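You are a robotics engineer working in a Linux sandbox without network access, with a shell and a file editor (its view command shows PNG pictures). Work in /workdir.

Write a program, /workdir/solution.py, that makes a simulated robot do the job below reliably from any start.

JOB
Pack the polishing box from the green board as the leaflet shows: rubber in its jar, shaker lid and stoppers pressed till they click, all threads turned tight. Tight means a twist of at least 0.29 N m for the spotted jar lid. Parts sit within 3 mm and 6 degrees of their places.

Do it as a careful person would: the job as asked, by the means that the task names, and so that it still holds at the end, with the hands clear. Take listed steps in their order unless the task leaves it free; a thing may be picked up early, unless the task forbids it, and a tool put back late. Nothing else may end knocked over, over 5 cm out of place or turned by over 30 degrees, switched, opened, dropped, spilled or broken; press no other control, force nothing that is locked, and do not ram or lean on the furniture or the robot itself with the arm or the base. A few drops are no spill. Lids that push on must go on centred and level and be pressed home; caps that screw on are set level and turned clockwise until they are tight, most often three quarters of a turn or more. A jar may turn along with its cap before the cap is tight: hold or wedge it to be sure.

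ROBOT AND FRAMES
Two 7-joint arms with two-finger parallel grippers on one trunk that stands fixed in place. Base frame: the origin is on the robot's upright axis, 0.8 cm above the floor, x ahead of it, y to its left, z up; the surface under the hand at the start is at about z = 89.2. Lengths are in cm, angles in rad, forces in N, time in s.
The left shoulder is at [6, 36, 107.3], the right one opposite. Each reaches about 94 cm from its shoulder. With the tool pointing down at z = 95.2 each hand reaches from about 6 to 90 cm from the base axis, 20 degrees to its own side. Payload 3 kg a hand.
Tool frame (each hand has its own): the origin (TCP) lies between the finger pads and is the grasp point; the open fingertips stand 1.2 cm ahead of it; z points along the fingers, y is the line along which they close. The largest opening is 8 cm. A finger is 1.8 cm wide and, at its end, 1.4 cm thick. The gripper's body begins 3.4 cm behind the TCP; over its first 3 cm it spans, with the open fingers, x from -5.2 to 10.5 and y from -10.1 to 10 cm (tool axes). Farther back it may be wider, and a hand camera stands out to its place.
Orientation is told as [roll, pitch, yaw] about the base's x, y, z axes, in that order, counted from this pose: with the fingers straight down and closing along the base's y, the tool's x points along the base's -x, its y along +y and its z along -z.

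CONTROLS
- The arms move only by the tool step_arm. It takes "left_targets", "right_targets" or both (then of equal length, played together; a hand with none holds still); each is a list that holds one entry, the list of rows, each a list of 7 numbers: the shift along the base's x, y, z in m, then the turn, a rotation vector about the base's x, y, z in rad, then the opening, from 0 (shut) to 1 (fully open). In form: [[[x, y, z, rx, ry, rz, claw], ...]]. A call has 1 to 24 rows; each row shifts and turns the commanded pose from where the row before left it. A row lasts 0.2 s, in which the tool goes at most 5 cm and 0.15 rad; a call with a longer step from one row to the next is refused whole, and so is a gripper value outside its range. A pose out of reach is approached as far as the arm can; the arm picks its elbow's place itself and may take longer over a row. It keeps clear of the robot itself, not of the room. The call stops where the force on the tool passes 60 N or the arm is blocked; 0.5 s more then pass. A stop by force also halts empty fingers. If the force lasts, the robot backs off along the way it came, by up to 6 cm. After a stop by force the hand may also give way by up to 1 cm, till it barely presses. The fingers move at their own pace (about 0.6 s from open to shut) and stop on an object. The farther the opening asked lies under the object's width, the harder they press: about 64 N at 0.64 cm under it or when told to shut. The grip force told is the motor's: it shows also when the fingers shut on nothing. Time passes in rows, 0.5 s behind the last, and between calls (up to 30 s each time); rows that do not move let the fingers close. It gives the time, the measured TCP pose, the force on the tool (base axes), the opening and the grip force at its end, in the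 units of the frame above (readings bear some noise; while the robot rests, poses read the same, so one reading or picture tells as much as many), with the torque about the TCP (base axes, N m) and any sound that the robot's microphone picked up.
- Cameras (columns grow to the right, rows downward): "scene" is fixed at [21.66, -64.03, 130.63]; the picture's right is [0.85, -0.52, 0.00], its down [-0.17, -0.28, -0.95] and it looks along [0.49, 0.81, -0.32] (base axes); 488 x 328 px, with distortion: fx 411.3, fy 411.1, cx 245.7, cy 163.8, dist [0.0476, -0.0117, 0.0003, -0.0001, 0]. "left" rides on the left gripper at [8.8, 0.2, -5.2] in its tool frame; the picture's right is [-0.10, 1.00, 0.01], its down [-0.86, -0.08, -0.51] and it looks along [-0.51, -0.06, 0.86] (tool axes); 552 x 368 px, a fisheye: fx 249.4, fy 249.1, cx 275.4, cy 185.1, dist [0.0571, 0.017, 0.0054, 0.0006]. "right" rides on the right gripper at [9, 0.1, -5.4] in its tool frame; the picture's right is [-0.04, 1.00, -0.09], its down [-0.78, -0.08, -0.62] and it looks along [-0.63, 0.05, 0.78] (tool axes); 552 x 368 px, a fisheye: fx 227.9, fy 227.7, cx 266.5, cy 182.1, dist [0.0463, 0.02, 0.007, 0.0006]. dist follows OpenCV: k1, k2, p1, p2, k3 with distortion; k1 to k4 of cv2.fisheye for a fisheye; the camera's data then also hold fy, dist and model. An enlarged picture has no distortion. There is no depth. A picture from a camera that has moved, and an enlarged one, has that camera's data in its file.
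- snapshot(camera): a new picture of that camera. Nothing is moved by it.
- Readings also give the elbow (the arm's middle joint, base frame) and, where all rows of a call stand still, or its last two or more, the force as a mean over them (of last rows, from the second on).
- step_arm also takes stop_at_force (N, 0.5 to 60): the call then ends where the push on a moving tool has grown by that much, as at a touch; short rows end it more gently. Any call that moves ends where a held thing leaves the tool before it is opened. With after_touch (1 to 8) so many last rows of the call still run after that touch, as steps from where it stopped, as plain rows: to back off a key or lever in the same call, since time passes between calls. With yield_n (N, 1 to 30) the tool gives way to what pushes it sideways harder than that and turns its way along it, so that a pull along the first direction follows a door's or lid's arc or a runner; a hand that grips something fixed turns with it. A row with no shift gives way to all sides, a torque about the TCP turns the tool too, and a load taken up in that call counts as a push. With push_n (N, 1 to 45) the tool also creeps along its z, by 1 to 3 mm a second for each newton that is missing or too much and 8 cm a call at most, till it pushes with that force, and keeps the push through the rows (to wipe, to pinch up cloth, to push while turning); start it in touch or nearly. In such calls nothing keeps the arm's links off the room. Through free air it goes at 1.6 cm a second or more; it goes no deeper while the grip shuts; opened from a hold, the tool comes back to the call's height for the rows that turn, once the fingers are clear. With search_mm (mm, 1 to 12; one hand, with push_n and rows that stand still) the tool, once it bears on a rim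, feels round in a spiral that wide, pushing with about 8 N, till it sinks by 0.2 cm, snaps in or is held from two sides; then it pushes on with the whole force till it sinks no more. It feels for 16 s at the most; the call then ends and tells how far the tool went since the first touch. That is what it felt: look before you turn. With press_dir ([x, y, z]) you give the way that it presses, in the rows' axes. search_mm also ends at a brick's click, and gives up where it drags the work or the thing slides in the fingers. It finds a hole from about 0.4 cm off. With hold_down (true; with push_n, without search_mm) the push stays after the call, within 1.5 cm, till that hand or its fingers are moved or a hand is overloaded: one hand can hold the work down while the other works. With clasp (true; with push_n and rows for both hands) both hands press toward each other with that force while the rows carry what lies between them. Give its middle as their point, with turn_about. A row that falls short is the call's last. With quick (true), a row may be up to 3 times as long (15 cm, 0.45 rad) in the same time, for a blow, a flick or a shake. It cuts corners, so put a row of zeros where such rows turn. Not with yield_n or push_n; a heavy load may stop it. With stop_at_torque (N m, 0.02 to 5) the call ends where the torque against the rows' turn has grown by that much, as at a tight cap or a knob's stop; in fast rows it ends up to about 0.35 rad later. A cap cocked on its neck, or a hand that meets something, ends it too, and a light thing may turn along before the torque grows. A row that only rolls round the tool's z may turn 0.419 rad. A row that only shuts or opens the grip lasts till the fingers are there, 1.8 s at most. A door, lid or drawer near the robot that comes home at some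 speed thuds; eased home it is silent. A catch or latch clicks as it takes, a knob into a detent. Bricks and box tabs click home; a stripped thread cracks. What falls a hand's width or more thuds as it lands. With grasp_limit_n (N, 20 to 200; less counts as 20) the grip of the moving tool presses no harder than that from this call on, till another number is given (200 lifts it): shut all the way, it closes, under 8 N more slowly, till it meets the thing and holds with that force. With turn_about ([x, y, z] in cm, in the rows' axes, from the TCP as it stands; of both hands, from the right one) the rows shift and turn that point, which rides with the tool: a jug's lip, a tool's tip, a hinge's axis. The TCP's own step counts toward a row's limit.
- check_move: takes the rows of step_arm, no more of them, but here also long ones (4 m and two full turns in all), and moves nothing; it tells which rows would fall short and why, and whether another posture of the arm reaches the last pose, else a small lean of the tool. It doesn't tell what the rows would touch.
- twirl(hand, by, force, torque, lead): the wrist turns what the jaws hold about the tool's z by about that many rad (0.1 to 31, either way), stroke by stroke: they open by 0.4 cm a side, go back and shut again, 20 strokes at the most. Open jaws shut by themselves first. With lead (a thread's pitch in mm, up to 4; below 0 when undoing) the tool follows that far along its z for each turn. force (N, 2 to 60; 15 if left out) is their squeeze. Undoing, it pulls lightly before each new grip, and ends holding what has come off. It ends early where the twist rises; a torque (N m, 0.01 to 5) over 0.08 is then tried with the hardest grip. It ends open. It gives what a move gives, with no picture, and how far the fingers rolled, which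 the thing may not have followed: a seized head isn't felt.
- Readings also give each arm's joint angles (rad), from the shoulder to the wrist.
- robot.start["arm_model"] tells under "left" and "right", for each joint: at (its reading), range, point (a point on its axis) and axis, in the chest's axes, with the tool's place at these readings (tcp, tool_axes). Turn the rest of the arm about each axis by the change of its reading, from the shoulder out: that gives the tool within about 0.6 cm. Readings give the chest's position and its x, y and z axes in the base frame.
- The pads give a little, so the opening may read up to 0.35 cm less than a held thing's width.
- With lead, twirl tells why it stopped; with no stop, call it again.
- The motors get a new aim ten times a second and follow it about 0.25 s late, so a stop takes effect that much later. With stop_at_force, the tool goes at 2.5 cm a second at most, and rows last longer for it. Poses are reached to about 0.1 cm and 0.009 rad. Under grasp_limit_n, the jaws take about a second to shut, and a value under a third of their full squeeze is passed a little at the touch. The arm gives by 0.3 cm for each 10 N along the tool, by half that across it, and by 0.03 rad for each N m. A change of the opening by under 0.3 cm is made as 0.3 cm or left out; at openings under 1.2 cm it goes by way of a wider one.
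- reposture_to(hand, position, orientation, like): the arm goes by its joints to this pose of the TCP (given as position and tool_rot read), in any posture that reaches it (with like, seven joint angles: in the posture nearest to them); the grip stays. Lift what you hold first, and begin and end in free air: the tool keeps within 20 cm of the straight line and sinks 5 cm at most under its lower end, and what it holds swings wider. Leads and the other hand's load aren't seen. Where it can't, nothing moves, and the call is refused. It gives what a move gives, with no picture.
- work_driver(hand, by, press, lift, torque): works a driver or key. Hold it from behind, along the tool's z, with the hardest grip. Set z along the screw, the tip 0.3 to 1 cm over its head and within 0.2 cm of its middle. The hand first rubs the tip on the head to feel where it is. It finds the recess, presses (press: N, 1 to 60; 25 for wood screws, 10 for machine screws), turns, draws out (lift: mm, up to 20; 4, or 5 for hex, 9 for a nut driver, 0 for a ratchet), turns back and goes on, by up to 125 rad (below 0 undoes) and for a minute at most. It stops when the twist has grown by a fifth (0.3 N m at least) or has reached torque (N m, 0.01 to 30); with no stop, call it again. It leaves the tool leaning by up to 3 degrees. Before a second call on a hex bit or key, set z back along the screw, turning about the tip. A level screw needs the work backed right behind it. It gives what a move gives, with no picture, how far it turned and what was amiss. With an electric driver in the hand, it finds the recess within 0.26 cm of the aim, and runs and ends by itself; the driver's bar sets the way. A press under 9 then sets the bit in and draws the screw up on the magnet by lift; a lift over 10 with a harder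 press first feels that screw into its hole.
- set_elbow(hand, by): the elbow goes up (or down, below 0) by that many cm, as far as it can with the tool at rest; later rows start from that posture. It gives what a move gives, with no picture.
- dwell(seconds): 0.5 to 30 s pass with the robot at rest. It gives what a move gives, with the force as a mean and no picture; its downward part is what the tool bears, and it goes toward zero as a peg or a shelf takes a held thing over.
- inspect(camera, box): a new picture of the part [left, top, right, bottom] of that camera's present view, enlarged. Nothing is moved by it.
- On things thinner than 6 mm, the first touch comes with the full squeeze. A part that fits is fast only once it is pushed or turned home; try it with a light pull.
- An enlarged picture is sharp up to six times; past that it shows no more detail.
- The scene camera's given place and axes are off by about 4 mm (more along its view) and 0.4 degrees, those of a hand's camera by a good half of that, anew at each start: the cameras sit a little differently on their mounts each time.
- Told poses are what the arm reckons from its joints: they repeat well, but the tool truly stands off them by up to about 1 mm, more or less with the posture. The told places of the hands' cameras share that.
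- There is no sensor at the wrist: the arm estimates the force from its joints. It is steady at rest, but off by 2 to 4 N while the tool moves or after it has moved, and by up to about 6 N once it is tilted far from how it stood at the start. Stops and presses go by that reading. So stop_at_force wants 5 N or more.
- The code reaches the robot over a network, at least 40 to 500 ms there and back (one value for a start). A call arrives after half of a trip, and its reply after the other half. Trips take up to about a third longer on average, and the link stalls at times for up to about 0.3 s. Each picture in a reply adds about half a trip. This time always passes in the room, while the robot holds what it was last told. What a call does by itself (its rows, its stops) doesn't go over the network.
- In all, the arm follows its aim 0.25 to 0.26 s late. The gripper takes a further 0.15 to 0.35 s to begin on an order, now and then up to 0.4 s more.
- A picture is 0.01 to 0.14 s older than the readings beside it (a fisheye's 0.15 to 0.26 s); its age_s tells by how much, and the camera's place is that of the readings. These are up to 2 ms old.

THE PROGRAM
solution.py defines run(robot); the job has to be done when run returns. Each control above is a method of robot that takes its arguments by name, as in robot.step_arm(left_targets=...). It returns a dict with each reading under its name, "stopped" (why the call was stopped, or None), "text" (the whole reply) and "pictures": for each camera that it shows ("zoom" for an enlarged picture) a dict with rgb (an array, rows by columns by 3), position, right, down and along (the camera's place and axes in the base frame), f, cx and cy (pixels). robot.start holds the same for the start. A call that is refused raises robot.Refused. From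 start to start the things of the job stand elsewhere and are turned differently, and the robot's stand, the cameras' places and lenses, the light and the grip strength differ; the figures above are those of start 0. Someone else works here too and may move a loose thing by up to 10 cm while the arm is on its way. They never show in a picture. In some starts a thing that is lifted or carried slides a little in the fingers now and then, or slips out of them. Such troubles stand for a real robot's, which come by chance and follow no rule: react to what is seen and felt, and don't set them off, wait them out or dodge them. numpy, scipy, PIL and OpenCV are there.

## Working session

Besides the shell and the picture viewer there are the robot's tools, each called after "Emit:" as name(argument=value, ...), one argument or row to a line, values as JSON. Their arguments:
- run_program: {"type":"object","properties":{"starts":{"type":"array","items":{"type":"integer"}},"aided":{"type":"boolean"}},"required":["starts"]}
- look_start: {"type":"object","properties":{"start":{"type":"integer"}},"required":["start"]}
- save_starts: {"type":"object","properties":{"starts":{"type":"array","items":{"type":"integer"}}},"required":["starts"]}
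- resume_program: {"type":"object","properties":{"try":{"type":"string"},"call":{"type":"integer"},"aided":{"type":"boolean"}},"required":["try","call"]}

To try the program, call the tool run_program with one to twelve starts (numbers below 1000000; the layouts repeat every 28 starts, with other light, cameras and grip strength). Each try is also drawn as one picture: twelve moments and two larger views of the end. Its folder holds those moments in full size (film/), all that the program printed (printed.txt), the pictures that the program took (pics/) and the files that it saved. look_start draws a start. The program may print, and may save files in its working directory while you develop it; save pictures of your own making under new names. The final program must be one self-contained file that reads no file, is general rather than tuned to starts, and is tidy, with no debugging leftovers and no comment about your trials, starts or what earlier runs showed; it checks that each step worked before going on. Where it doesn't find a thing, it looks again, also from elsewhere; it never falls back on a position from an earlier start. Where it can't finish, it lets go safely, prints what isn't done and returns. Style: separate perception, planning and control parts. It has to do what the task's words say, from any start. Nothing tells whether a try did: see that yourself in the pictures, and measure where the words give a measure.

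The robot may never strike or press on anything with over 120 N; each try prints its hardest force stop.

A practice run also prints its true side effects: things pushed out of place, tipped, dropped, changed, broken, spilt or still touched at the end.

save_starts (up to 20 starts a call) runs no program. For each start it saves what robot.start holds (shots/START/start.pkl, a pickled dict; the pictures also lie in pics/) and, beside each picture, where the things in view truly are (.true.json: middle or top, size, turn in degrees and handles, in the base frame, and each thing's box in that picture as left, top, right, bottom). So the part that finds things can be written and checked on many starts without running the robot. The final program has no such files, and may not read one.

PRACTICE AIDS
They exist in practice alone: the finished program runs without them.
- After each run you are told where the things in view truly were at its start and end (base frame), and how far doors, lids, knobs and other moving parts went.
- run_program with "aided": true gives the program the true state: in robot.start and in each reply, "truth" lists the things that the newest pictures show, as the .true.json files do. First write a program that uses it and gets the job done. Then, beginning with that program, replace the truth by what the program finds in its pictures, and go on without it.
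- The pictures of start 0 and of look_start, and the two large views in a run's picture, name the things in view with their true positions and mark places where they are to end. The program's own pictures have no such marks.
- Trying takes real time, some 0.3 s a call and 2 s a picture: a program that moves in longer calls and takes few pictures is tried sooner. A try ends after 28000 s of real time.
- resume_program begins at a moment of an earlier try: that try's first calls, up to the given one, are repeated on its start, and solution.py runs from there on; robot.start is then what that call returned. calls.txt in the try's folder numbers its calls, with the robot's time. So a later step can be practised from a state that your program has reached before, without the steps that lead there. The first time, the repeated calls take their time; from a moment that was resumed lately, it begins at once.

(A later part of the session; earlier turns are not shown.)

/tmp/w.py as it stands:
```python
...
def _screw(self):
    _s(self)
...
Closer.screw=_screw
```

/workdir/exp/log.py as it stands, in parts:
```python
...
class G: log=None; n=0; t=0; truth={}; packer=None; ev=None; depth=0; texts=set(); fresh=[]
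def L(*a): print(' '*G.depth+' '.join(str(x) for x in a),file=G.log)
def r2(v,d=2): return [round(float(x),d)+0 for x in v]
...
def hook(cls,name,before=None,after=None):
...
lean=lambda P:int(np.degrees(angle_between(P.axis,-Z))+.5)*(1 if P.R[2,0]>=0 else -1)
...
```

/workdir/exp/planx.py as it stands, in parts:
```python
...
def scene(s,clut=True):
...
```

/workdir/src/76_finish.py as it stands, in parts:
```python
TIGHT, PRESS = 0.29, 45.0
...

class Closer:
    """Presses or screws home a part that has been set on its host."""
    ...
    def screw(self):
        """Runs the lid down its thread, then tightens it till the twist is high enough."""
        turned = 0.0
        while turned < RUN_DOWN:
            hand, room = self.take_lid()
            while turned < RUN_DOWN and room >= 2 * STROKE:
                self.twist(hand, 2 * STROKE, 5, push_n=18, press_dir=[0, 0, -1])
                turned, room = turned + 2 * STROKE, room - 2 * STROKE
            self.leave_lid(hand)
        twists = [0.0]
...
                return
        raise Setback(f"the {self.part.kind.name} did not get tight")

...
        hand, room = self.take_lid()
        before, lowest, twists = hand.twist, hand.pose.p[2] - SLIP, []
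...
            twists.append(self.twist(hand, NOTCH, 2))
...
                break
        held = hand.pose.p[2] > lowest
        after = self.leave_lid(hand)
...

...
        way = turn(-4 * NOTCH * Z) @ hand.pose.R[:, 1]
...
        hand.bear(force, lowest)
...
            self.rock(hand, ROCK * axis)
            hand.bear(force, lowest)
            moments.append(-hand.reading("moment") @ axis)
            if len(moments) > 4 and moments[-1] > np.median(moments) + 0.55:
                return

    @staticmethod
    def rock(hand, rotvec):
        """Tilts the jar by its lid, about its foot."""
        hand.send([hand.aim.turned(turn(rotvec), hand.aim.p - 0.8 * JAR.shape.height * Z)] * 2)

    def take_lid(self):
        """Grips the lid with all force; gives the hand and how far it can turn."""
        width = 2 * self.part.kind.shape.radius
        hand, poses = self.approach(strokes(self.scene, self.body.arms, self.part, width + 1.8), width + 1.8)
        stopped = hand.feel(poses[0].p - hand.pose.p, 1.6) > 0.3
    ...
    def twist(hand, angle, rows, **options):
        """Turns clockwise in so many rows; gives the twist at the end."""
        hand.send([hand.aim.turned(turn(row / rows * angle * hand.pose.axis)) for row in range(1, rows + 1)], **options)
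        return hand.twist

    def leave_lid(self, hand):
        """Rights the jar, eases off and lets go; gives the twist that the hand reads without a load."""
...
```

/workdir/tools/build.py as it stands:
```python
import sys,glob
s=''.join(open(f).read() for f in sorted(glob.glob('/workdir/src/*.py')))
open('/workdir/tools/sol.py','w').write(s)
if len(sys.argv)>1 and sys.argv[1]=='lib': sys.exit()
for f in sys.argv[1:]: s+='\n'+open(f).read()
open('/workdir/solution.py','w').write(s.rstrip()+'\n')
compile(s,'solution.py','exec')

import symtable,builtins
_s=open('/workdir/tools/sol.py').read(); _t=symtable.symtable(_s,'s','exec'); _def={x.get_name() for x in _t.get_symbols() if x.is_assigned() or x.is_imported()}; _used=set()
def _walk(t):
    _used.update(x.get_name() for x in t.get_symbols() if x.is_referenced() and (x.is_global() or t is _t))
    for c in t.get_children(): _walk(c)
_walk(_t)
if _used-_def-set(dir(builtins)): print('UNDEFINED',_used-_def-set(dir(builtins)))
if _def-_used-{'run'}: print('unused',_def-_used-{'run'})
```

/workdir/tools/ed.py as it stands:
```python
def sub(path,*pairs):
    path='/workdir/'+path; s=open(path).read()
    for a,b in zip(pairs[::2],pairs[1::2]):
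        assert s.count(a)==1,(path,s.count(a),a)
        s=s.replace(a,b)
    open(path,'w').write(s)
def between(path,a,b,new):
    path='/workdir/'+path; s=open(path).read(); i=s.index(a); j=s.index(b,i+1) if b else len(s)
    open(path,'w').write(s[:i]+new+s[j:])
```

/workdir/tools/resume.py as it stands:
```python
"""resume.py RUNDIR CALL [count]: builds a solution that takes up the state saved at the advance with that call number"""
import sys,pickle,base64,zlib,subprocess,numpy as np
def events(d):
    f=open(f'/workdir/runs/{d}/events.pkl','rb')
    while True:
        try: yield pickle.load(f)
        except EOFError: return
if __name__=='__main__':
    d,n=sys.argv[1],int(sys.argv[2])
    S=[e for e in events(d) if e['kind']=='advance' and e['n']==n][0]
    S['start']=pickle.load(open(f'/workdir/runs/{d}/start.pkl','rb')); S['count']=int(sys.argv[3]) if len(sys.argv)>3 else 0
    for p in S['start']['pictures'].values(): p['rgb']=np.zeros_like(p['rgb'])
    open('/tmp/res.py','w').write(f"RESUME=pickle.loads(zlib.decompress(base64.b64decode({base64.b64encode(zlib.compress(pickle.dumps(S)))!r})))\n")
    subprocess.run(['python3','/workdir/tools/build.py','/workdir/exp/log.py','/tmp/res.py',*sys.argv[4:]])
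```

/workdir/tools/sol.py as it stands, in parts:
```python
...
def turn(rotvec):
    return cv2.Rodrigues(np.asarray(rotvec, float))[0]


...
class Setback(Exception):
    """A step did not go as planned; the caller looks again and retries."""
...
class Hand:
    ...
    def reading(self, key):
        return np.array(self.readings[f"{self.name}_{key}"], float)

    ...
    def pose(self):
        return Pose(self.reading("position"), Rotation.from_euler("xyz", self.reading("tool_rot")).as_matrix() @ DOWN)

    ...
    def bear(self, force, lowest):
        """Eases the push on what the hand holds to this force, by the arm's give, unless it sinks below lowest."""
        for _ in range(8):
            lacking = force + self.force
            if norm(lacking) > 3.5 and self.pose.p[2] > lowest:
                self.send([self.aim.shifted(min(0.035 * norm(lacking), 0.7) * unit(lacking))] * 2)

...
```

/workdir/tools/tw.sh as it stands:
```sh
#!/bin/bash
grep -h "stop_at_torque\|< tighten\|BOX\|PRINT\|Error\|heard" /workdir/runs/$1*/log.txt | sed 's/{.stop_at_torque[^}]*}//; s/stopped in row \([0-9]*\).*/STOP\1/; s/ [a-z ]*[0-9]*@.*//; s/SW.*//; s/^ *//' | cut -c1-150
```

Emit:
resume_program(
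  try="029_start85",
  call=123,
  aided=true,
)

```text
start 85: the program ran to its end; ended at 526 s after 182 calls; force stops 0; side effects: none; picture: runs/033_start85/film.png
truly, at the start (base frame, cm): stone polish bottle middle [54.2, -23.7, 95.1], turned -66.0 degrees; stone spirit bottle middle [62.1, -23.9, 95.1], turned -31.0 degrees; stone oil bottle middle [59.6, -19.3, 95.1], turned -46.0 degrees; small rubber jar middle [76.5, 12.2, 93.6], turned -164.0 degrees; small polishing rubber middle [72.3, 33.1, 91.8], turned -25.0 degrees; pumice shaker middle [66.9, 16.4, 92.4], turned 35.0 degrees; short polish brush middle [65.6, 26.1, 96.5], turned -139.0 degrees; shellac stick middle [51.5, -14.6, 90.9], turned 103.0 degrees; small cork block middle [43.3, -3.8, 90.3], turned 95.0 degrees; cork stopper middle [42.0, -21.6, 91.3], turned 85.0 degrees; cork stopper middle [44.1, -29.6, 90.1], turned 106.0 degrees; cork stopper middle [57.4, -35.1, 90.1], turned 170.0 degrees; spotted jar lid middle [80.9, 24.8, 90.5], turned -180.0 degrees; shaker lid middle [87.7, 16.9, 89.6], turned 23.0 degrees; fitted polishing box middle [63.4, -0.8, 92.7], turned -114.0 degrees; baize work board middle [63.6, -0.8, 90.9], turned -114.0 degrees
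truly, at the end (base frame, cm): stone polish bottle middle [54.3, -23.7, 95.1], turned -66.0 degrees; stone spirit bottle middle [62.2, -23.9, 95.1], turned -31.0 degrees; stone oil bottle middle [59.7, -19.3, 95.1], turned -46.0 degrees; small rubber jar middle [63.2, 7.3, 95.8], turned 98.0 degrees; small polishing rubber middle [63.2, 7.3, 95.6], turned -85.0 degrees; pumice shaker middle [67.1, 16.4, 92.4], turned 35.0 degrees; short polish brush middle [65.7, 26.1, 96.5], turned -139.0 degrees; shellac stick middle [51.6, -14.6, 90.9], turned 65.0 degrees; small cork block middle [43.3, -3.8, 90.3], turned 95.0 degrees; cork stopper middle [42.1, -21.6, 91.3], turned 85.0 degrees; cork stopper middle [44.1, -29.6, 90.1], turned 106.0 degrees; cork stopper middle [57.4, -35.1, 90.1], turned 170.0 degrees; spotted jar lid middle [63.2, 7.3, 98.9], turned -58.0 degrees; shaker lid middle [87.7, 16.9, 89.6], turned 23.0 degrees
Stopped: enough.
Not done: shaker, shaker lid, shellac stick, cork block, pol
```

```bash
cd /workdir && tools/tw.sh 033; ./py tools/resume.py 029_start84 131 1 /tmp/w.py
```

```text
< jam BOX 0 [0.09, 0.72, 0.01] [-9.0, 5.0, 40.0] [62.97, 7.32, 100.19]
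< tighten 0.33 [40.0, 10.0, 0.0] rel 210.0
BOX [0.24, 0.29, 0.18, 0.29, 0.2, 0.11, 0.2, 0.35, 0.25, 0.28, 0.36, 0.33]
BOX [63.5, -0.8, 92.7] [63.0, 7.4, 95.8]
< jam BOX -14 [-0.84, -1.09, -0.09] [-6.0, 5.0, 26.0] [64.3, 6.63, 100.42]
< tighten 0.6 [28.0, 7.0, 0.0] rel 203.0
BOX [0.35, 0.37, 0.33, 0.65, 0.94]
BOX [63.6, -0.8, 92.7] [63.1, 7.3, 95.8]
< jam BOX -14 [-0.6, -0.69, 0.23] [1.0, 1.0, 28.0] [64.32, 6.62, 100.43]
< tighten 0.63 [28.0, 0.0, 0.0] rel 204.0
BOX [0.74]
BOX [63.6, -0.8, 92.7] [63.0, 7.4, 95.8]
< jam BOX -13 [-0.49, -0.85, 0.24] [0.0, 2.0, 15.0] [64.16, 6.59, 100.46]
< tighten 0.58 [15.0, 0.0, 0.0] rel 204.0
BOX [0.68]
BOX [63.6, -0.8, 92.7] [63.2, 7.4, 95.8]
< jam BOX -15 [-0.63, -0.74, 0.28] [-7.0, 4.0, 20.0] [64.16, 6.57, 100.28]
< tighten 0.83 [20.0, 5.0, 0.0] rel 204.0
BOX [0.91]
BOX [63.6, -0.8, 92.7] [63.2, 7.3, 95.8]
PRINT Stopped: enough.
PRINT Not done: shaker, shaker lid, shellac stick, cork bloc
```

Emit:
resume_program(
  try="029_start84",
  call=131,
  aided=true,
)

```text
start 84: the program ran to its end; ended at 506 s after 184 calls; force stops 0; side effects: none; picture: runs/034_start84/film.png
truly, at the start (base frame, cm): stone polish bottle middle [74.8, -4.9, 95.3], turned 53.0 degrees; stone spirit bottle middle [70.1, -23.2, 91.2], turned 162.0 degrees; stone oil bottle middle [67.9, -2.6, 95.3], turned -139.0 degrees; small rubber jar middle [68.9, 51.0, 92.6], turned -79.0 degrees; small polishing rubber middle [77.0, 48.2, 92.0], turned -172.0 degrees; pumice shaker middle [69.9, 34.2, 92.6], turned -74.0 degrees; short polish brush middle [65.4, 44.1, 96.6], turned 174.0 degrees; shellac stick middle [58.8, -3.2, 91.1], turned 131.0 degrees; small cork block middle [50.9, -15.3, 90.5], turned 20.0 degrees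; cork stopper middle [57.9, -8.5, 91.5], turned -40.0 degrees; cork stopper middle [51.1, 2.3, 90.3], turned 140.0 degrees; cork stopper middle [48.5, -5.9, 90.2], turned 1.0 degrees; spotted jar lid middle [74.4, 40.7, 91.1], turned 110.0 degrees; shaker lid middle [90.7, 38.5, 89.8], turned 155.0 degrees; fitted polishing box middle [68.5, 14.6, 92.9], turned -104.0 degrees
truly, at the end (base frame, cm): stone polish bottle middle [74.9, -5.0, 95.3], turned 53.0 degrees; stone spirit bottle middle [70.1, -23.2, 91.2], turned 162.0 degrees; stone oil bottle middle [68.0, -2.7, 95.3], turned -139.0 degrees; small rubber jar middle [66.9, 22.5, 96.0], turned 129.0 degrees; small polishing rubber middle [66.9, 22.6, 95.8], turned 58.0 degrees; pumice shaker middle [70.1, 34.2, 92.6], turned -75.0 degrees; short polish brush middle [65.6, 44.1, 96.6], turned 174.0 degrees; shellac stick middle [58.9, -3.2, 91.1], turned 117.0 degrees; small cork block middle [50.9, -15.3, 90.5], turned 20.0 degrees; cork stopper middle [58.1, -8.5, 91.5], turned -40.0 degrees; cork stopper middle [51.1, 2.3, 90.3], turned 140.0 degrees; cork stopper middle [48.5, -5.9, 90.2], turned 1.0 degrees; spotted jar lid middle [66.9, 22.5, 99.1], turned 68.0 degrees; shaker lid middle [90.7, 38.5, 89.8], turned 155.0 degrees
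Stopped: enough.
Not done: shaker, shaker lid, shellac stick, cork block, pol
```

```bash
cd /workdir && tools/tw.sh 034
```

```text
< jam BOX 0 [-0.22, 0.47, -0.11] [-11.0, 3.0, 41.0] [66.64, 22.57, 100.22]
< tighten 0.24 [40.0, 10.0, 0.0] rel 299.0
BOX [0.21, 0.15, 0.13, 0.22, 0.1, 0.13, 0.18, 0.09, 0.17, 0.18, 0.14, 0.27]
BOX [68.5, 14.6, 92.9] [66.6, 22.6, 96.0]
< jam BOX -16 [-0.19, 0.01, -0.2] [-6.0, 3.0, 27.0] [67.94, 22.12, 100.45]
< tighten 0.63 [28.0, 7.0, 0.0] rel 299.0
BOX [0.36, 0.24, 0.54, 0.62, 0.51, 0.61]
BOX [68.6, 14.6, 92.9] [66.8, 22.5, 96.0]
< jam BOX -15 [-0.32, -0.44, 0.23] [-3.0, 1.0, 27.0] [67.91, 22.21, 100.47]
< tighten 0.65 [28.0, 0.0, 0.0] rel 299.0
BOX [0.61]
BOX [68.6, 14.6, 92.9] [66.8, 22.6, 96.0]
< jam BOX -12 [-0.48, -0.75, -0.05] [-3.0, 2.0, 16.0] [67.85, 22.23, 100.61]
< tighten 0.66 [15.0, 0.0, 0.0] rel 299.0
BOX [0.51, 0.77]
BOX [68.7, 14.6, 92.9] [66.7, 22.5, 96.0]
< jam BOX -11 [-0.26, -1.1, 0.01] [-4.0, 2.0, 20.0] [67.76, 22.22, 100.58]
< tighten 0.3 [20.0, 5.0, 0.0] rel 299.0
BOX [0.32, 0.16, 0.07, 0.04, 0.06, 0.06, 0.27, 0.36, 0.44, 0.47, 0.22, 0.1]
BOX [68.7, 14.6, 92.9] [66.9, 22.5, 96.0]
PRINT Stopped: enough.
PRINT Not done: shaker, shaker lid, shellac stick, cork bloc
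```

```bash
cd /workdir && cat > /tmp/e5.py <<'EOF'
from ed import *
sub('src/76_finish.py','''WEDGES = [(40, 10, 0), (28, 7, 0.3), (20, 5, 0.3), (28, 7, 0.33)]
''','','RUN_DOWN, NOTCH, ROCK, SLIP = 4.9, 0.06, 0.025, 0.8','RUN_DOWN, NOTCH, ROCK, MOST_TILT, SLIP = 4.9, 0.04, 0.025, 0.32, 0.8')
between('src/76_finish.py','''        twists = [0.0]
''','''    @staticmethod
    def rock''','''        twists = [0.0]
        for push in (25, 16, 30, 20):
            twists.append(self.tighten(-push * Z))
            if twists[-1] > 1.6 * TIGHT or min(twists[-2:]) > 1.3 * TIGHT:
                return
        raise Setback(f"the {self.part.kind.name} did not get tight")

    def tighten(self, force):
        """Wedges the jar in its pocket and turns the lid on, notch by notch; gives the twist felt."""
        hand, room = self.take_lid()
        before, lowest, twists = hand.twist, hand.pose.p[2] - SLIP, []
        self.wedge(hand, force, lowest)
        while len(twists) < min(room / NOTCH, 20) and hand.pose.p[2] > lowest:
            twists.append(self.twist(hand, NOTCH, 2))
            if np.mean(twists[-2:]) - before > 2 * TIGHT:
                break
        held = hand.pose.p[2] > lowest
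        after = self.leave_lid(hand)
        return np.mean(twists[-2:]) - (before + after) / 2 if held else 0.0

    def wedge(self, hand, force, lowest):
        """Tilts the jar under this force till it binds in its pocket: along the jaws, toward the middle of the box."""
        way = turn(-4 * NOTCH * Z) @ hand.pose.R[:, 1]
        axis, moments = np.cross(Z, way) * np.sign(way @ (self.scene.box.p - hand.pose.p)), []
        hand.bear(force, lowest)
        while len(moments) < MOST_TILT / ROCK and hand.pose.p[2] > lowest:
            self.rock(hand, ROCK * axis)
            hand.bear(force, lowest)
            moments.append(-hand.reading("moment") @ axis)
            if len(moments) > 4 and moments[-1] > np.median(moments) + 0.55:
                return

''')
EOF
./py /tmp/e5.py; sed -i 's/{r2(w,0)} rel/{r2(w[0],0)} rel/' exp/log.py
cat > /tmp/w.py <<'EOF'
_s=Closer.screw
def _screw(self):
    _s(self)
    for w in (16,30): self.tighten(-w*Z); L('BOX',G.truth['fitted polishing box']['centre'],G.truth['jar']['centre'],G.truth['jar'].get('tilt'))
Closer.screw=_screw
EOF
cat >> exp/log.py <<'EOF'
_t=Closer.twist
def _tw(h,a,r,**o):
    v=_t(h,a,r,**o)
    if r==2: G.tw.append(round(float(v),2))
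    return v
Closer.twist=staticmethod(_tw); G.tw=[]
_ti=Closer.tighten
def _tig(s,*w):
    G.tw=[]; r=_ti(s,*w); L('BOX',G.tw); return r
Closer.tighten=_tig
hook(Closer,'wedge',None,lambda r,c,h,*a:f"BOX {lean(h.pose)} {r2(h.reading('moment'))} {r2(h.force,0)} {r2(h.pose.p)}")
EOF
./py tools/resume.py 029_start92 119 1 /tmp/w.py
```

```text
(no output)
```

Emit:
resume_program(
  try="029_start92",
  call=119,
  aided=true,
)

```text
start 92: the program ran to its end; ended at 477 s after 185 calls; force stops 0; side effects: none; picture: runs/035_start92/film.png
truly, at the start (base frame, cm): stone polish bottle middle [67.2, -15.0, 95.9], turned 127.0 degrees; stone spirit bottle middle [66.6, -26.0, 95.9], turned 118.0 degrees; stone oil bottle middle [47.5, -18.7, 95.9], turned -129.0 degrees; small rubber jar middle [71.9, 26.7, 94.4], turned -76.0 degrees; small polishing rubber middle [88.7, 29.8, 92.5], turned -57.0 degrees; pumice shaker middle [64.3, 21.9, 93.2], turned -24.0 degrees; short polish brush middle [65.1, 32.4, 97.3], turned -55.0 degrees; shellac stick middle [55.7, -12.9, 91.7], turned 114.0 degrees; small cork block middle [57.1, -21.0, 93.2], turned 98.0 degrees; cork stopper middle [60.3, -15.5, 92.1], turned 180.0 degrees; cork stopper middle [40.6, -18.3, 90.9], turned 162.0 degrees; cork stopper middle [45.0, -7.5, 90.9], turned -35.0 degrees; spotted jar lid middle [73.4, 35.6, 91.2], turned -42.0 degrees; shaker lid middle [80.1, 26.1, 91.6], turned -36.0 degrees; fitted polishing box middle [64.6, 5.5, 93.5], turned -110.0 degrees; baize work board middle [64.8, 5.4, 91.7], turned -110.0 degrees
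truly, at the end (base frame, cm): stone polish bottle middle [67.3, -15.1, 95.9], turned 127.0 degrees; stone spirit bottle middle [66.7, -26.1, 95.9], turned 118.0 degrees; stone oil bottle middle [47.6, -18.7, 95.9], turned -130.0 degrees; small rubber jar middle [63.8, 13.4, 96.6], turned 179.0 degrees; small polishing rubber middle [63.7, 13.5, 96.3], turned 97.0 degrees; pumice shaker middle [64.6, 21.8, 93.2], turned -24.0 degrees; short polish brush middle [65.4, 32.4, 97.3], turned -55.0 degrees; shellac stick middle [55.8, -12.9, 91.7], turned 96.0 degrees; small cork block middle [57.1, -21.0, 93.2], turned 97.0 degrees; cork stopper middle [60.4, -15.6, 92.1], turned 180.0 degrees; cork stopper middle [40.6, -18.3, 90.9], turned 162.0 degrees; cork stopper middle [45.0, -7.5, 90.9], turned -35.0 degrees; spotted jar lid middle [63.8, 13.4, 99.7], turned 67.0 degrees; shaker lid middle [80.3, 26.0, 91.6], turned -36.0 degrees
Stopped: enough.
Not done: shaker, shaker lid, shellac stick, cork block, pol
```

```bash
cd /workdir && ls runs | tail -2; tools/tw.sh $(ls runs | tail -1)
```

```text
034_start84
035_start92
< wedge BOX -17 [-0.41, -0.58, 0.01] [0.0, 1.0, 25.0] [64.39, 13.28, 100.38]
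< tighten 0.42 [0.0, 0.0, -25.0] rel 247.0
BOX [0.17, 0.33, 0.45, 0.43, 0.43, 0.44, 0.41, 0.39, 0.31, 0.24, 0.15, 0.18, 0.21, 0.09, 0.12, 0.13, 0.2, 0.34, 0.41, 0.39]
< wedge BOX -17 [-0.29, -0.73, 0.23] [0.0, 1.0, 17.0] [64.92, 12.61, 100.98]
< tighten 0.71 [0.0, 0.0, -16.0] rel 248.0
BOX [0.53, 0.77]
< wedge BOX -12 [-0.48, -1.14, -0.03] [-1.0, 1.0, 16.0] [64.81, 13.0, 101.22]
< tighten 0.72 [0.0, 0.0, -16.0] rel 248.0
BOX [0.6]
BOX [64.8, 5.4, 93.5] [63.7, 13.4, 96.6] 0
< wedge BOX -16 [0.02, -0.68, -0.35] [0.0, 1.0, 28.0] [64.98, 13.19, 101.0]
< tighten 0.71 [0.0, 0.0, -30.0] rel 248.0
BOX [0.38, 0.53, 0.62]
BOX [64.8, 5.4, 93.5] [63.8, 13.4, 96.6] 0
PRINT Stopped: enough.
PRINT Not done: shaker, shaker lid, shellac stick, cork bloc
```

```bash
cd /workdir && ./py tools/build.py exp/log.py; cp -r src bak/src7
```

```text
(no output)
```

Emit:
run_program(
  starts=[88,96,97,98,99,100,101,102,103,104,105,106],
  aided=true,
)

```text
start 88: the program ran to its end; ended at 1603 s after 919 calls; force stops 0; side effects: none; picture: runs/036_start88/film.png
truly, at the start (base frame, cm): stone polish bottle middle [81.9, -32.6, 95.6], turned 116.0 degrees; stone spirit bottle middle [96.9, -38.9, 91.4], turned 62.0 degrees; stone oil bottle middle [76.1, -29.0, 95.6], turned -77.0 degrees; small rubber jar middle [65.4, 24.7, 92.9], turned 169.0 degrees; small polishing rubber middle [80.4, 27.9, 91.1], turned -14.0 degrees; pumice shaker middle [62.2, 5.0, 92.9], turned -126.0 degrees; short polish brush middle [56.0, 15.8, 96.9], turned 59.0 degrees; shellac stick middle [70.9, -27.0, 91.3], turned 100.0 degrees; small cork block middle [76.7, -39.9, 92.5], turned -90.0 degrees; cork stopper middle [57.7, -27.3, 90.6], turned 23.0 degrees;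 cork stopper middle [66.3, -44.6, 90.6], turned -75.0 degrees; cork stopper middle [61.1, -31.8, 90.6], turned -57.0 degrees; spotted jar lid middle [67.4, 13.9, 91.4], turned 148.0 degrees; shaker lid middle [77.2, 16.1, 91.2], turned -60.0 degrees; checked polishing rubber middle [70.9, 30.3, 91.7]; fitted polishing box middle [71.5, -9.6, 93.2], turned -79.0 degrees
truly, at the end (base frame, cm): stone polish bottle middle [74.8, -1.4, 96.8], turned 97.0 degrees; stone spirit bottle middle [76.0, -8.5, 96.8], turned 119.0 degrees; stone oil bottle middle [77.2, -15.1, 96.8], turned 30.0 degrees; small rubber jar middle [66.7, -3.3, 96.3], turned -28.0 degrees; small polishing rubber middle [66.8, -3.3, 96.0], turned -11.0 degrees; pumice shaker middle [67.7, -10.2, 95.5], turned 114.0 degrees; short polish brush middle [78.2, -19.0, 98.1], turned -11.0 degrees; shellac stick middle [74.0, -19.8, 95.3], turned 100.0 degrees; small cork block middle [68.6, -17.7, 95.3], turned -80.0 degrees; cork stopper middle [76.0, -8.5, 101.8], turned 165.0 degrees; cork stopper middle [74.8, -1.4, 101.8], turned -151.0 degrees; cork stopper middle [77.2, -15.1, 101.8], turned 144.0 degrees; spotted jar lid middle [66.7, -3.3, 99.3], turned 110.0 degrees; shaker lid middle [67.7, -10.2, 97.5], turned -30.0 degrees; lid middle [75.5, 51.7, 103.6], turned -65.0 degrees; polish dish middle [64.7, 40.6, 91.2], turned -68.0 degrees
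The box is packed.

start 96: the program ran to its end; ended at 1665 s after 921 calls; force stops 1, the hardest at 65 N; side effects: none; picture: runs/036_start96/film.png
truly, at the start (base frame, cm): stone polish bottle middle [31.2, -27.8, 92.2], turned -116.0 degrees; stone spirit bottle middle [55.0, -51.1, 91.9], turned 155.0 degrees; stone oil bottle middle [35.8, -21.8, 91.6], turned 64.0 degrees; small rubber jar middle [77.2, -1.5, 94.5], turned 168.0 degrees; small polishing rubber middle [71.1, 0.2, 93.9], turned -49.0 degrees; pumice shaker middle [73.9, 19.7, 91.6], turned 155.0 degrees; short polish brush middle [64.7, 11.3, 97.3], turned -36.0 degrees; shellac stick middle [53.4, -29.4, 91.8], turned -95.0 degrees; small cork block middle [50.2, -38.5, 93.3], turned -62.0 degrees; cork stopper middle [44.7, -17.5, 91.0], turned 75.0 degrees; cork stopper middle [48.1, -29.9, 92.2], turned 86.0 degrees; cork stopper middle [65.1, -33.0, 92.2], turned -70.0 degrees; spotted jar lid middle [82.2, 4.4, 91.8], turned -60.0 degrees; shaker lid middle [91.6, 6.7, 90.5], turned 84.0 degrees; fitted polishing box middle [63.1, -13.5, 93.6], turned -117.0 degrees; baize work board middle [63.3, -13.6, 91.8], turned -117.0 degrees
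truly, at the end (base frame, cm): stone polish bottle middle [70.7, -8.4, 97.2], turned 65.0 degrees; stone spirit bottle middle [67.4, -15.0, 97.2], turned 1.0 degrees; stone oil bottle middle [64.4, -20.9, 97.2], turned 80.0 degrees; small rubber jar middle [63.0, -5.2, 96.7], turned -141.0 degrees; small polishing rubber middle [62.9, -5.3, 96.5], turned -150.0 degrees; pumice shaker middle [59.7, -11.3, 95.9], turned 52.0 degrees; short polish brush middle [62.9, -24.5, 98.5], turned -12.0 degrees; shellac stick middle [59.0, -22.8, 95.7], turned 153.0 degrees; small cork block middle [56.1, -17.8, 95.7], turned -117.0 degrees; cork stopper middle [64.4, -20.9, 102.2], turned 157.0 degrees; cork stopper middle [67.4, -15.0, 102.2], turned -113.0 degrees; cork stopper middle [70.9, -12.4, 96.7], turned 163.0 degrees; spotted jar lid middle [63.0, -5.2, 99.8], turned -158.0 degrees; shaker lid middle [59.7, -11.3, 97.9], turned 167.0 degrees
The box is packed.

start 97: the program ran to its end; ended at 1317 s after 672 calls; force stops 0; side effects: none; picture: runs/036_start97/film.png
truly, at the start (base frame, cm): stone polish bottle middle [66.5, -28.4, 95.4], turned -16.0 degrees; stone spirit bottle middle [65.1, -45.3, 91.3], turned 169.0 degrees; stone oil bottle middle [64.1, -21.4, 95.4], turned -61.0 degrees; small rubber jar middle [79.6, 8.4, 93.9], turned 23.0 degrees; small polishing rubber middle [83.8, 24.2, 92.0], turned 96.0 degrees; pumice shaker middle [75.0, 22.1, 92.7], turned 16.0 degrees; short polish brush middle [69.8, 22.1, 96.8], turned -84.0 degrees; shellac stick middle [56.5, -19.3, 91.1], turned 128.0 degrees; small cork block middle [58.7, -28.8, 92.7], turned -37.0 degrees; cork stopper middle [43.0, -26.8, 90.4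], turned -83.0 degrees; cork stopper middle [45.4, -17.7, 90.4], turned 116.0 degrees; cork stopper middle [49.9, -13.7, 91.6], turned -6.0 degrees; spotted jar lid middle [73.8, 29.6, 90.0], turned -66.0 degrees; shaker lid middle [93.6, 11.9, 89.8], turned -104.0 degrees; fitted polishing box middle [67.3, -4.7, 93.0], turned -114.0 degrees; baize work board middle [67.5, -4.8, 91.2], turned -114.0 degrees
truly, at the end (base frame, cm): stone polish bottle middle [74.5, 0.6, 96.6], turned -111.0 degrees; stone spirit bottle middle [71.4, -6.1, 96.6], turned -20.0 degrees; stone oil bottle middle [68.7, -12.2, 96.6], turned -55.0 degrees; small rubber jar middle [66.8, 3.5, 96.1], turned -174.0 degrees; small polishing rubber middle [67.0, 3.3, 95.8], turned -123.0 degrees; pumice shaker middle [63.6, -2.8, 95.3], turned -49.0 degrees; short polish brush middle [67.4, -16.0, 97.9], turned 156.0 degrees; shellac stick middle [63.3, -14.2, 95.1], turned 156.0 degrees; small cork block middle [60.4, -9.4, 95.1], turned -115.0 degrees; cork stopper middle [71.4, -6.1, 101.6], turned -15.0 degrees; cork stopper middle [68.7, -12.2, 101.6], turned 32.0 degrees; cork stopper middle [74.5, 0.6, 101.6], turned -11.0 degrees; spotted jar lid middle [66.8, 3.5, 99.1], turned -23.0 degrees; shaker lid middle [63.6, -2.8, 97.3], turned -17.0 degrees
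The box is packed.

start 98: the program ran to its end; ended at 777 s after 438 calls; force stops 0; side effects: none; picture: runs/036_start98/film.png
truly, at the start (base frame, cm): stone polish bottle middle [77.3, -11.8, 96.3], turned -41.0 degrees; stone spirit bottle middle [69.9, -27.0, 92.1], turned 165.0 degrees; stone oil bottle middle [59.5, 6.1, 96.3], turned -82.0 degrees; small rubber jar middle [86.4, 26.5, 94.8], turned -120.0 degrees; small polishing rubber middle [86.2, 36.8, 94.1], turned 38.0 degrees; pumice shaker middle [68.7, 30.7, 93.6], turned -61.0 degrees; short polish brush middle [72.6, 37.8, 97.7], turned -118.0 degrees; shellac stick middle [67.3, -3.5, 92.0], turned 51.0 degrees; small cork block middle [60.8, -17.2, 93.2], turned 68.0 degrees; cork stopper middle [49.6, -9.8, 91.3], turned -134.0 degrees; cork stopper middle [58.1, -2.2, 92.5], turned 88.0 degrees; cork stopper middle [54.4, -16.9, 91.2], turned -163.0 degrees; spotted jar lid middle [75.4, 45.2, 90.9], turned -64.0 degrees; shaker lid middle [83.3, 45.5, 90.7], turned 90.0 degrees; fitted polishing box middle [73.9, 10.8, 93.9], turned -106.0 degrees; baize work board middle [74.1, 10.8, 92.1], turned -106.0 degrees
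truly, at the end (base frame, cm): stone polish bottle middle [77.3, -11.8, 96.3], turned -41.0 degrees; stone spirit bottle middle [69.9, -27.0, 92.1], turned 165.0 degrees; stone oil bottle middle [59.5, 6.1, 96.3], turned -82.0 degrees; small rubber jar middle [72.3, 18.9, 97.0], turned 73.0 degrees; small polishing rubber middle [72.4, 18.7, 96.7], turned -145.0 degrees; pumice shaker middle [70.1, 12.3, 96.2], turned -88.0 degrees; short polish brush middle [72.7, 37.8, 97.7], turned -118.0 degrees; shellac stick middle [67.3, -3.5, 92.0], turned 34.0 degrees; small cork block middle [60.8, -17.3, 93.2], turned 68.0 degrees; cork stopper middle [49.6, -9.8, 91.3], turned -134.0 degrees; cork stopper middle [58.1, -2.2, 92.5], turned 88.0 degrees; cork stopper middle [54.4, -16.9, 91.2], turned -163.0 degrees; spotted jar lid middle [72.3, 18.9, 100.0], turned -62.0 degrees; shaker lid middle [70.1, 12.3, 98.2], turned 143.0 degrees
Stopped: dev limit.
Not done: shellac stick, cork block, polish bottle, spirit b

start 99: the program ran to its end; ended at 1536 s after 824 calls; force stops 0; side effects: none; picture: runs/036_start99/film.png
truly, at the start (base frame, cm): stone polish bottle middle [75.5, -6.1, 95.9], turned 136.0 degrees; stone spirit bottle middle [74.6, -13.3, 95.9], turned 16.0 degrees; stone oil bottle middle [70.1, -3.3, 95.9], turned -142.0 degrees; small rubber jar middle [90.2, 33.9, 94.4], turned 12.0 degrees; small polishing rubber middle [77.6, 42.5, 93.7], turned -58.0 degrees; pumice shaker middle [71.2, 32.7, 93.2], turned -123.0 degrees; short polish brush middle [72.7, 41.0, 97.3], turned -58.0 degrees; shellac stick middle [66.1, -4.8, 91.6], turned 134.0 degrees; small cork block middle [66.7, -18.2, 91.1], turned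 13.0 degrees; cork stopper middle [57.0, -12.5, 90.9], turned 78.0 degrees; cork stopper middle [58.8, 6.4, 92.1], turned 67.0 degrees; cork stopper middle [54.5, -1.0, 90.9], turned -177.0 degrees; spotted jar lid middle [82.5, 35.1, 91.7], turned -86.0 degrees; shaker lid middle [98.7, 38.6, 90.3], turned -6.0 degrees; fitted polishing box middle [74.1, 14.1, 93.5], turned -106.0 degrees; baize work board middle [74.3, 14.0, 91.7], turned -106.0 degrees
truly, at the end (base frame, cm): stone polish bottle middle [80.6, 20.4, 97.1], turned -175.0 degrees; stone spirit bottle middle [78.5, 13.4, 97.1], turned 151.0 degrees; stone oil bottle middle [76.7, 7.0, 97.1], turned -78.0 degrees; small rubber jar middle [72.5, 22.1, 96.6], turned 82.0 degrees; small polishing rubber middle [72.7, 22.0, 96.3], turned -88.0 degrees; pumice shaker middle [70.2, 15.5, 95.8], turned -149.0 degrees; short polish brush middle [75.9, 3.0, 98.4], turned 90.0 degrees; shellac stick middle [71.8, 4.2, 95.6], turned -17.0 degrees; small cork block middle [68.0, 8.4, 95.6], turned -106.0 degrees; cork stopper middle [76.7, 7.0, 102.1], turned 21.0 degrees; cork stopper middle [80.6, 20.4, 102.1], turned 79.0 degrees; cork stopper middle [78.5, 13.4, 102.1], turned 47.0 degrees; spotted jar lid middle [72.5, 22.1, 99.6], turned -115.0 degrees; shaker lid middle [70.2, 15.5, 97.8], turned 45.0 degrees
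The box is packed.

start 100: the program ran to its end; ended at 1154 s after 609 calls; force stops 0; side effects: none; picture: runs/036_start100/film.png
truly, at the start (base frame, cm): stone polish bottle middle [58.2, -37.0, 97.0], turned -39.0 degrees; stone spirit bottle middle [52.5, -45.5, 97.0], turned -152.0 degrees; stone oil bottle middle [49.9, -41.4, 97.0], turned 37.0 degrees; small rubber jar middle [76.6, -9.1, 95.5], turned 63.0 degrees; small polishing rubber middle [71.1, 13.1, 93.6], turned 19.0 degrees; pumice shaker middle [68.2, 2.4, 94.3], turned -122.0 degrees; short polish brush middle [66.7, 7.2, 98.4], turned 30.0 degrees; shellac stick middle [50.2, -32.9, 92.7], turned 95.0 degrees; small cork block middle [40.5, -39.4, 94.3], turned 147.0 degrees; cork stopper middle [38.8, -30.0, 92.0], turned 91.0 degrees; cork stopper middle [44.5, -32.0, 93.6], turned 82.0 degrees; cork stopper middle [40.7, -21.6, 92.0], turned -68.0 degrees; spotted jar lid middle [90.5, -1.2, 91.6], turned 101.0 degrees; shaker lid middle [76.1, 3.4, 92.6], turned -128.0 degrees; checked polishing rubber middle [87.3, 11.3, 93.1]; fitted polishing box middle [61.8, -19.4, 94.6], turned -119.0 degrees
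truly, at the end (base frame, cm): stone polish bottle middle [69.5, -14.7, 98.2], turned -19.0 degrees; stone spirit bottle middle [65.9, -21.1, 98.2], turned -122.0 degrees; stone oil bottle middle [62.7, -27.0, 98.2], turned 57.0 degrees; small rubber jar middle [62.0, -11.3, 97.7], turned 24.0 degrees; small polishing rubber middle [62.2, -11.4, 97.4], turned -175.0 degrees; pumice shaker middle [58.4, -17.0, 96.9], turned -151.0 degrees; short polish brush middle [61.0, -30.6, 99.5], turned 31.0 degrees; shellac stick middle [57.1, -28.5, 96.7], turned -30.0 degrees; small cork block middle [54.5, -23.4, 96.7], turned -120.0 degrees; cork stopper middle [65.9, -21.1, 103.2], turned 121.0 degrees; cork stopper middle [69.5, -14.7, 103.2], turned 91.0 degrees; cork stopper middle [62.7, -27.0, 103.2], turned -143.0 degrees; spotted jar lid middle [62.0, -11.3, 100.7], turned 48.0 degrees; shaker lid middle [58.4, -17.0, 98.9], turned -137.0 degrees
The box is packed.

start 101: the program ran to its end; ended at 1062 s after 499 calls; force stops 0; side effects: none; picture: runs/036_start101/film.png
truly, at the start (base frame, cm): stone polish bottle middle [62.1, -28.3, 95.6], turned -65.0 degrees; stone spirit bottle middle [60.3, -36.6, 95.6], turned 148.0 degrees; stone oil bottle middle [46.1, -10.8, 95.6], turned -74.0 degrees; small rubber jar middle [74.8, 7.7, 94.1], turned 88.0 degrees; small polishing rubber middle [68.2, 16.9, 93.4], turned 40.0 degrees; pumice shaker middle [63.2, 17.7, 92.9], turned -146.0 degrees; short polish brush middle [59.8, 20.0, 97.0], turned 57.0 degrees; shellac stick middle [52.3, -25.2, 91.3], turned 118.0 degrees; small cork block middle [54.0, -39.1, 90.8], turned -171.0 degrees; cork stopper middle [44.7, -16.4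, 91.8], turned 20.0 degrees; cork stopper middle [52.4, -31.1, 91.8], turned 47.0 degrees; cork stopper middle [38.0, -31.6, 90.6], turned 166.0 degrees; spotted jar lid middle [78.1, 20.4, 90.8], turned 101.0 degrees; shaker lid middle [69.6, 28.0, 90.0], turned 56.0 degrees; fitted polishing box middle [60.5, -6.9, 93.2], turned -108.0 degrees; baize work board middle [60.7, -7.0, 91.4], turned -108.0 degrees
truly, at the end (base frame, cm): stone polish bottle middle [67.0, -0.9, 96.8], turned -13.0 degrees; stone spirit bottle middle [64.9, -7.8, 96.8], turned 170.0 degrees; stone oil bottle middle [62.8, -14.2, 96.8], turned -81.0 degrees; small rubber jar middle [59.0, 1.2, 96.3], turned 38.0 degrees; small polishing rubber middle [59.1, 1.2, 96.0], turned -89.0 degrees; pumice shaker middle [56.5, -5.4, 95.5], turned 47.0 degrees; short polish brush middle [62.0, -18.2, 98.1], turned 119.0 degrees; shellac stick middle [57.7, -16.8, 95.3], turned 72.0 degrees; small cork block middle [54.1, -12.5, 95.3], turned -108.0 degrees; cork stopper middle [67.0, -0.9, 101.8], turned -38.0 degrees; cork stopper middle [62.8, -14.2, 101.8], turned 59.0 degrees; cork stopper middle [64.9, -7.8, 101.8], turned -131.0 degrees; spotted jar lid middle [59.0, 1.2, 99.3], turned -119.0 degrees; shaker lid middle [56.5, -5.4, 97.5], turned -41.0 degrees
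The box is packed.

start 102: the program ran to its end; ended at 1136 s after 606 calls; force stops 0; side effects: none; picture: runs/036_start102/film.png
truly, at the start (base frame, cm): stone polish bottle middle [65.0, -17.3, 95.6], turned -15.0 degrees; stone spirit bottle middle [65.9, -29.5, 95.6], turned -140.0 degrees; stone oil bottle middle [58.4, -17.3, 95.6], turned -151.0 degrees; small rubber jar middle [71.3, 17.6, 94.1], turned 107.0 degrees; small polishing rubber middle [67.5, 25.6, 93.4], turned 143.0 degrees; pumice shaker middle [58.2, 19.4, 92.9], turned 113.0 degrees; short polish brush middle [59.3, 28.3, 97.0], turned -102.0 degrees; shellac stick middle [51.9, -15.2, 91.3], turned 139.0 degrees; small cork block middle [51.6, -24.0, 92.9], turned 177.0 degrees; cork stopper middle [42.8, -9.1, 90.5], turned -110.0 degrees; cork stopper middle [42.8, -28.7, 90.6], turned -27.0 degrees; cork stopper middle [37.1, -18.9, 90.6], turned 61.0 degrees; spotted jar lid middle [85.0, 26.1, 90.2], turned -34.0 degrees; shaker lid middle [73.8, 25.0, 91.2], turned -131.0 degrees; fitted polishing box middle [61.2, 1.4, 93.2], turned -105.0 degrees; baize work board middle [61.4, 1.4, 91.4], turned -105.0 degrees
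truly, at the end (base frame, cm): stone polish bottle middle [67.6, 7.7, 96.8], turned 27.0 degrees; stone spirit bottle middle [65.7, 0.8, 96.8], turned -86.0 degrees; stone oil bottle middle [63.8, -5.8, 96.8], turned -147.0 degrees; small rubber jar middle [59.3, 9.3, 96.3], turned 62.0 degrees; small polishing rubber middle [59.1, 9.2, 96.0], turned 84.0 degrees; pumice shaker middle [57.1, 2.7, 95.5], turned -2.0 degrees; short polish brush middle [63.2, -9.7, 98.1], turned 149.0 degrees; shellac stick middle [59.0, -8.6, 95.3], turned 165.0 degrees; small cork block middle [55.0, -4.4, 95.3], turned -105.0 degrees; cork stopper middle [67.6, 7.7, 101.8], turned -111.0 degrees; cork stopper middle [65.7, 0.8, 101.8], turned -44.0 degrees; cork stopper middle [63.8, -5.8, 101.8], turned 86.0 degrees; spotted jar lid middle [59.3, 9.3, 99.3], turned -59.0 degrees; shaker lid middle [57.1, 2.7, 97.5], turned 153.0 degrees
The box is packed.

start 103: the program ran to its end; ended at 968 s after 526 calls; force stops 0; side effects: none; picture: runs/036_start103/film.png
truly, at the start (base frame, cm): stone polish bottle middle [67.7, -23.9, 96.8], turned 120.0 degrees; stone spirit bottle middle [64.1, -36.6, 92.7], turned 161.0 degrees; stone oil bottle middle [63.9, -16.2, 96.8], turned -139.0 degrees; small rubber jar middle [81.1, 15.1, 95.3], turned -23.0 degrees; small polishing rubber middle [67.3, 18.4, 94.6], turned 33.0 degrees; pumice shaker middle [90.1, 25.0, 92.9], turned -112.0 degrees; short polish brush middle [66.1, 28.5, 98.2], turned 108.0 degrees; shellac stick middle [56.5, -12.0, 92.6], turned 136.0 degrees; small cork block middle [52.8, -22.1, 94.1], turned -175.0 degrees; cork stopper middle [45.1, -14.0, 91.8], turned 31.0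 degrees; cork stopper middle [46.5, -8.9, 91.7], turned 75.0 degrees; cork stopper middle [43.7, -20.3, 91.8], turned -21.0 degrees; spotted jar lid middle [78.1, 25.4, 92.6], turned -55.0 degrees; shaker lid middle [71.5, 36.7, 91.3], turned -85.0 degrees; fitted polishing box middle [66.1, 1.5, 94.4], turned -109.0 degrees; baize work board middle [66.3, 1.5, 92.6], turned -109.0 degrees
truly, at the end (base frame, cm): stone polish bottle middle [72.8, 7.5, 98.0], turned 20.0 degrees; stone spirit bottle middle [70.4, 0.5, 98.0], turned 85.0 degrees; stone oil bottle middle [68.2, -5.7, 98.0], turned -143.0 degrees; small rubber jar middle [64.9, 9.5, 97.5], turned 170.0 degrees; small polishing rubber middle [65.1, 9.5, 97.2], turned -93.0 degrees; pumice shaker middle [62.2, 3.2, 96.7], turned -61.0 degrees; short polish brush middle [67.3, -9.7, 99.3], turned 148.0 degrees; shellac stick middle [63.1, -8.3, 96.5], turned -19.0 degrees; small cork block middle [59.6, -3.8, 96.5], turned -109.0 degrees; cork stopper middle [72.8, 7.5, 103.0], turned -19.0 degrees; cork stopper middle [68.2, -5.7, 103.0], turned 6.0 degrees; cork stopper middle [70.4, 0.5, 103.0], turned 51.0 degrees; spotted jar lid middle [64.9, 9.5, 100.6], turned -12.0 degrees; shaker lid middle [62.2, 3.2, 98.7], turned 126.0 degrees
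The box is packed.

start 104: the program ran to its end; ended at 1116 s after 575 calls; force stops 0; side effects: none; picture: runs/036_start104/film.png
truly, at the start (base frame, cm): stone polish bottle middle [61.5, -2.0, 95.8], turned 165.0 degrees; stone spirit bottle middle [64.0, -9.9, 95.8], turned 53.0 degrees; stone oil bottle middle [45.3, -8.8, 95.8], turned 118.0 degrees; small rubber jar middle [69.5, 36.3, 94.3], turned -147.0 degrees; small polishing rubber middle [68.5, 42.8, 93.7], turned -125.0 degrees; pumice shaker middle [60.8, 53.4, 91.9], turned 83.0 degrees; short polish brush middle [55.3, 44.2, 97.2], turned 50.0 degrees; shellac stick middle [55.3, 1.1, 91.6], turned 76.0 degrees; small cork block middle [50.9, -8.8, 93.1], turned 33.0 degrees; cork stopper middle [50.3, 3.6, 92.4], turned 134.0 degrees; cork stopper middle [39.8, 3.4, 90.7], turned -3.0 degrees; cork stopper middle [70.7, -7.0, 92.0], turned 90.0 degrees; spotted jar lid middle [62.2, 45.4, 91.6], turned 7.0 degrees; shaker lid middle [81.3, 52.5, 90.3], turned -96.0 degrees; checked polishing rubber middle [72.7, 56.0, 92.0]; fitted polishing box middle [60.9, 17.9, 93.4], turned -97.0 degrees
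truly, at the end (base frame, cm): stone polish bottle middle [66.3, 25.0, 97.0], turned -172.0 degrees; stone spirit bottle middle [65.4, 17.8, 97.0], turned 90.0 degrees; stone oil bottle middle [64.6, 11.1, 97.0], turned 150.0 degrees; small rubber jar middle [58.0, 25.6, 96.5], turned 117.0 degrees; small polishing rubber middle [57.8, 25.7, 96.3], turned 77.0 degrees; pumice shaker middle [56.8, 18.7, 95.7], turned 166.0 degrees; short polish brush middle [64.5, 7.2, 98.3], turned -10.0 degrees; shellac stick middle [60.1, 7.7, 95.5], turned 82.0 degrees; small cork block middle [55.7, 11.3, 95.5], turned 83.0 degrees; cork stopper middle [66.3, 25.0, 102.0], turned -146.0 degrees; cork stopper middle [64.6, 11.1, 102.0], turned -129.0 degrees; cork stopper middle [65.4, 17.8, 102.0], turned 33.0 degrees; spotted jar lid middle [58.0, 25.6, 99.6], turned 37.0 degrees; shaker lid middle [56.8, 18.7, 97.8], turned -123.0 degrees
The box is packed.

start 105: the program ran to its end; ended at 1130 s after 539 calls; force stops 0; side effects: none; picture: runs/036_start105/film.png
truly, at the start (base frame, cm): stone polish bottle middle [63.1, -29.5, 95.6], turned -124.0 degrees; stone spirit bottle middle [55.8, -35.8, 95.6], turned -170.0 degrees; stone oil bottle middle [55.5, -29.5, 95.6], turned -83.0 degrees; small rubber jar middle [78.8, 2.1, 94.1], turned 96.0 degrees; small polishing rubber middle [65.8, 8.7, 93.5], turned 39.0 degrees; pumice shaker middle [76.0, 21.3, 91.7], turned 76.0 degrees; short polish brush middle [67.3, 15.7, 97.0], turned 143.0 degrees; shellac stick middle [50.8, -23.7, 91.4], turned 125.0 degrees; small cork block middle [49.5, -35.5, 92.9], turned 52.0 degrees; cork stopper middle [44.5, -17.9, 91.8], turned -177.0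 degrees; cork stopper middle [40.4, -34.3, 90.6], turned -28.0 degrees; cork stopper middle [35.5, -27.0, 90.6], turned -118.0 degrees; spotted jar lid middle [74.0, 11.7, 91.4], turned -85.0 degrees; shaker lid middle [87.4, 5.2, 91.0], turned 69.0 degrees; fitted polishing box middle [62.0, -10.8, 93.2], turned -120.0 degrees; baize work board middle [62.2, -10.9, 91.4], turned -120.0 degrees
truly, at the end (base frame, cm): stone polish bottle middle [69.8, -6.3, 96.8], turned -65.0 degrees; stone spirit bottle middle [66.0, -12.6, 96.8], turned -151.0 degrees; stone oil bottle middle [62.7, -18.4, 96.8], turned -64.0 degrees; small rubber jar middle [62.4, -2.7, 96.3], turned -54.0 degrees; small polishing rubber middle [62.6, -2.6, 96.1], turned 28.0 degrees; pumice shaker middle [58.5, -8.3, 95.5], turned 25.0 degrees; short polish brush middle [61.0, -21.9, 98.1], turned -158.0 degrees; shellac stick middle [57.2, -19.8, 95.3], turned -30.0 degrees; small cork block middle [54.7, -14.7, 95.3], turned 59.0 degrees; cork stopper middle [66.0, -12.6, 101.8], turned 93.0 degrees; cork stopper middle [62.7, -18.4, 101.8], turned -148.0 degrees; cork stopper middle [69.8, -6.3, 101.8], turned 79.0 degrees; spotted jar lid middle [62.4, -2.7, 99.4], turned 4.0 degrees; shaker lid middle [58.5, -8.3, 97.6], turned 148.0 degrees
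The box is packed.

start 106: the program ran to its end; ended at 1535 s after 755 calls; force stops 0; side effects: none; picture: runs/036_start106/film.png
truly, at the start (base frame, cm): stone polish bottle middle [73.6, -15.8, 96.3], turned -1.0 degrees; stone spirit bottle middle [68.6, -27.0, 96.3], turned 120.0 degrees; stone oil bottle middle [43.1, -9.0, 91.9], turned -106.0 degrees; small rubber jar middle [78.9, 18.5, 94.8], turned 118.0 degrees; small polishing rubber middle [72.6, 27.6, 94.1], turned -26.0 degrees; pumice shaker middle [66.5, 22.2, 93.6], turned -151.0 degrees; short polish brush middle [67.3, 29.5, 97.7], turned -111.0 degrees; shellac stick middle [58.4, -15.5, 92.0], turned 140.0 degrees; small cork block middle [59.2, -24.6, 93.6], turned -95.0 degrees; cork stopper middle [45.7, -22.0, 91.3], turned 57.0 degrees; cork stopper middle [50.9, -25.4, 91.2], turned -25.0 degrees; cork stopper middle [53.3, -3.9, 92.5], turned -32.0 degrees; spotted jar lid middle [91.5, 30.2, 90.9], turned -89.0 degrees; shaker lid middle [78.4, 39.9, 90.7], turned -66.0 degrees; fitted polishing box middle [68.1, 2.6, 93.9], turned -107.0 degrees; baize work board middle [68.3, 2.5, 92.1], turned -107.0 degrees
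truly, at the end (base frame, cm): stone polish bottle middle [74.7, 8.7, 97.5], turned 30.0 degrees; stone spirit bottle middle [72.6, 1.7, 97.5], turned 40.0 degrees; stone oil bottle middle [70.6, -4.7, 97.5], turned -134.0 degrees; small rubber jar middle [66.7, 10.5, 97.0], turned 77.0 degrees; small polishing rubber middle [66.9, 10.4, 96.7], turned -138.0 degrees; pumice shaker middle [64.3, 4.2, 96.2], turned 161.0 degrees; short polish brush middle [69.8, -8.6, 98.8], turned -70.0 degrees; shellac stick middle [65.5, -7.3, 96.0], turned -18.0 degrees; small cork block middle [61.9, -3.0, 96.0], turned -108.0 degrees; cork stopper middle [72.6, 1.7, 102.5], turned 140.0 degrees; cork stopper middle [70.6, -4.7, 102.5], turned -76.0 degrees; cork stopper middle [74.7, 8.7, 102.5], turned -19.0 degrees; spotted jar lid middle [66.7, 10.5, 100.0], turned -10.0 degrees; shaker lid middle [64.3, 4.2, 98.2], turned -29.0 degrees
The box is packed.
```

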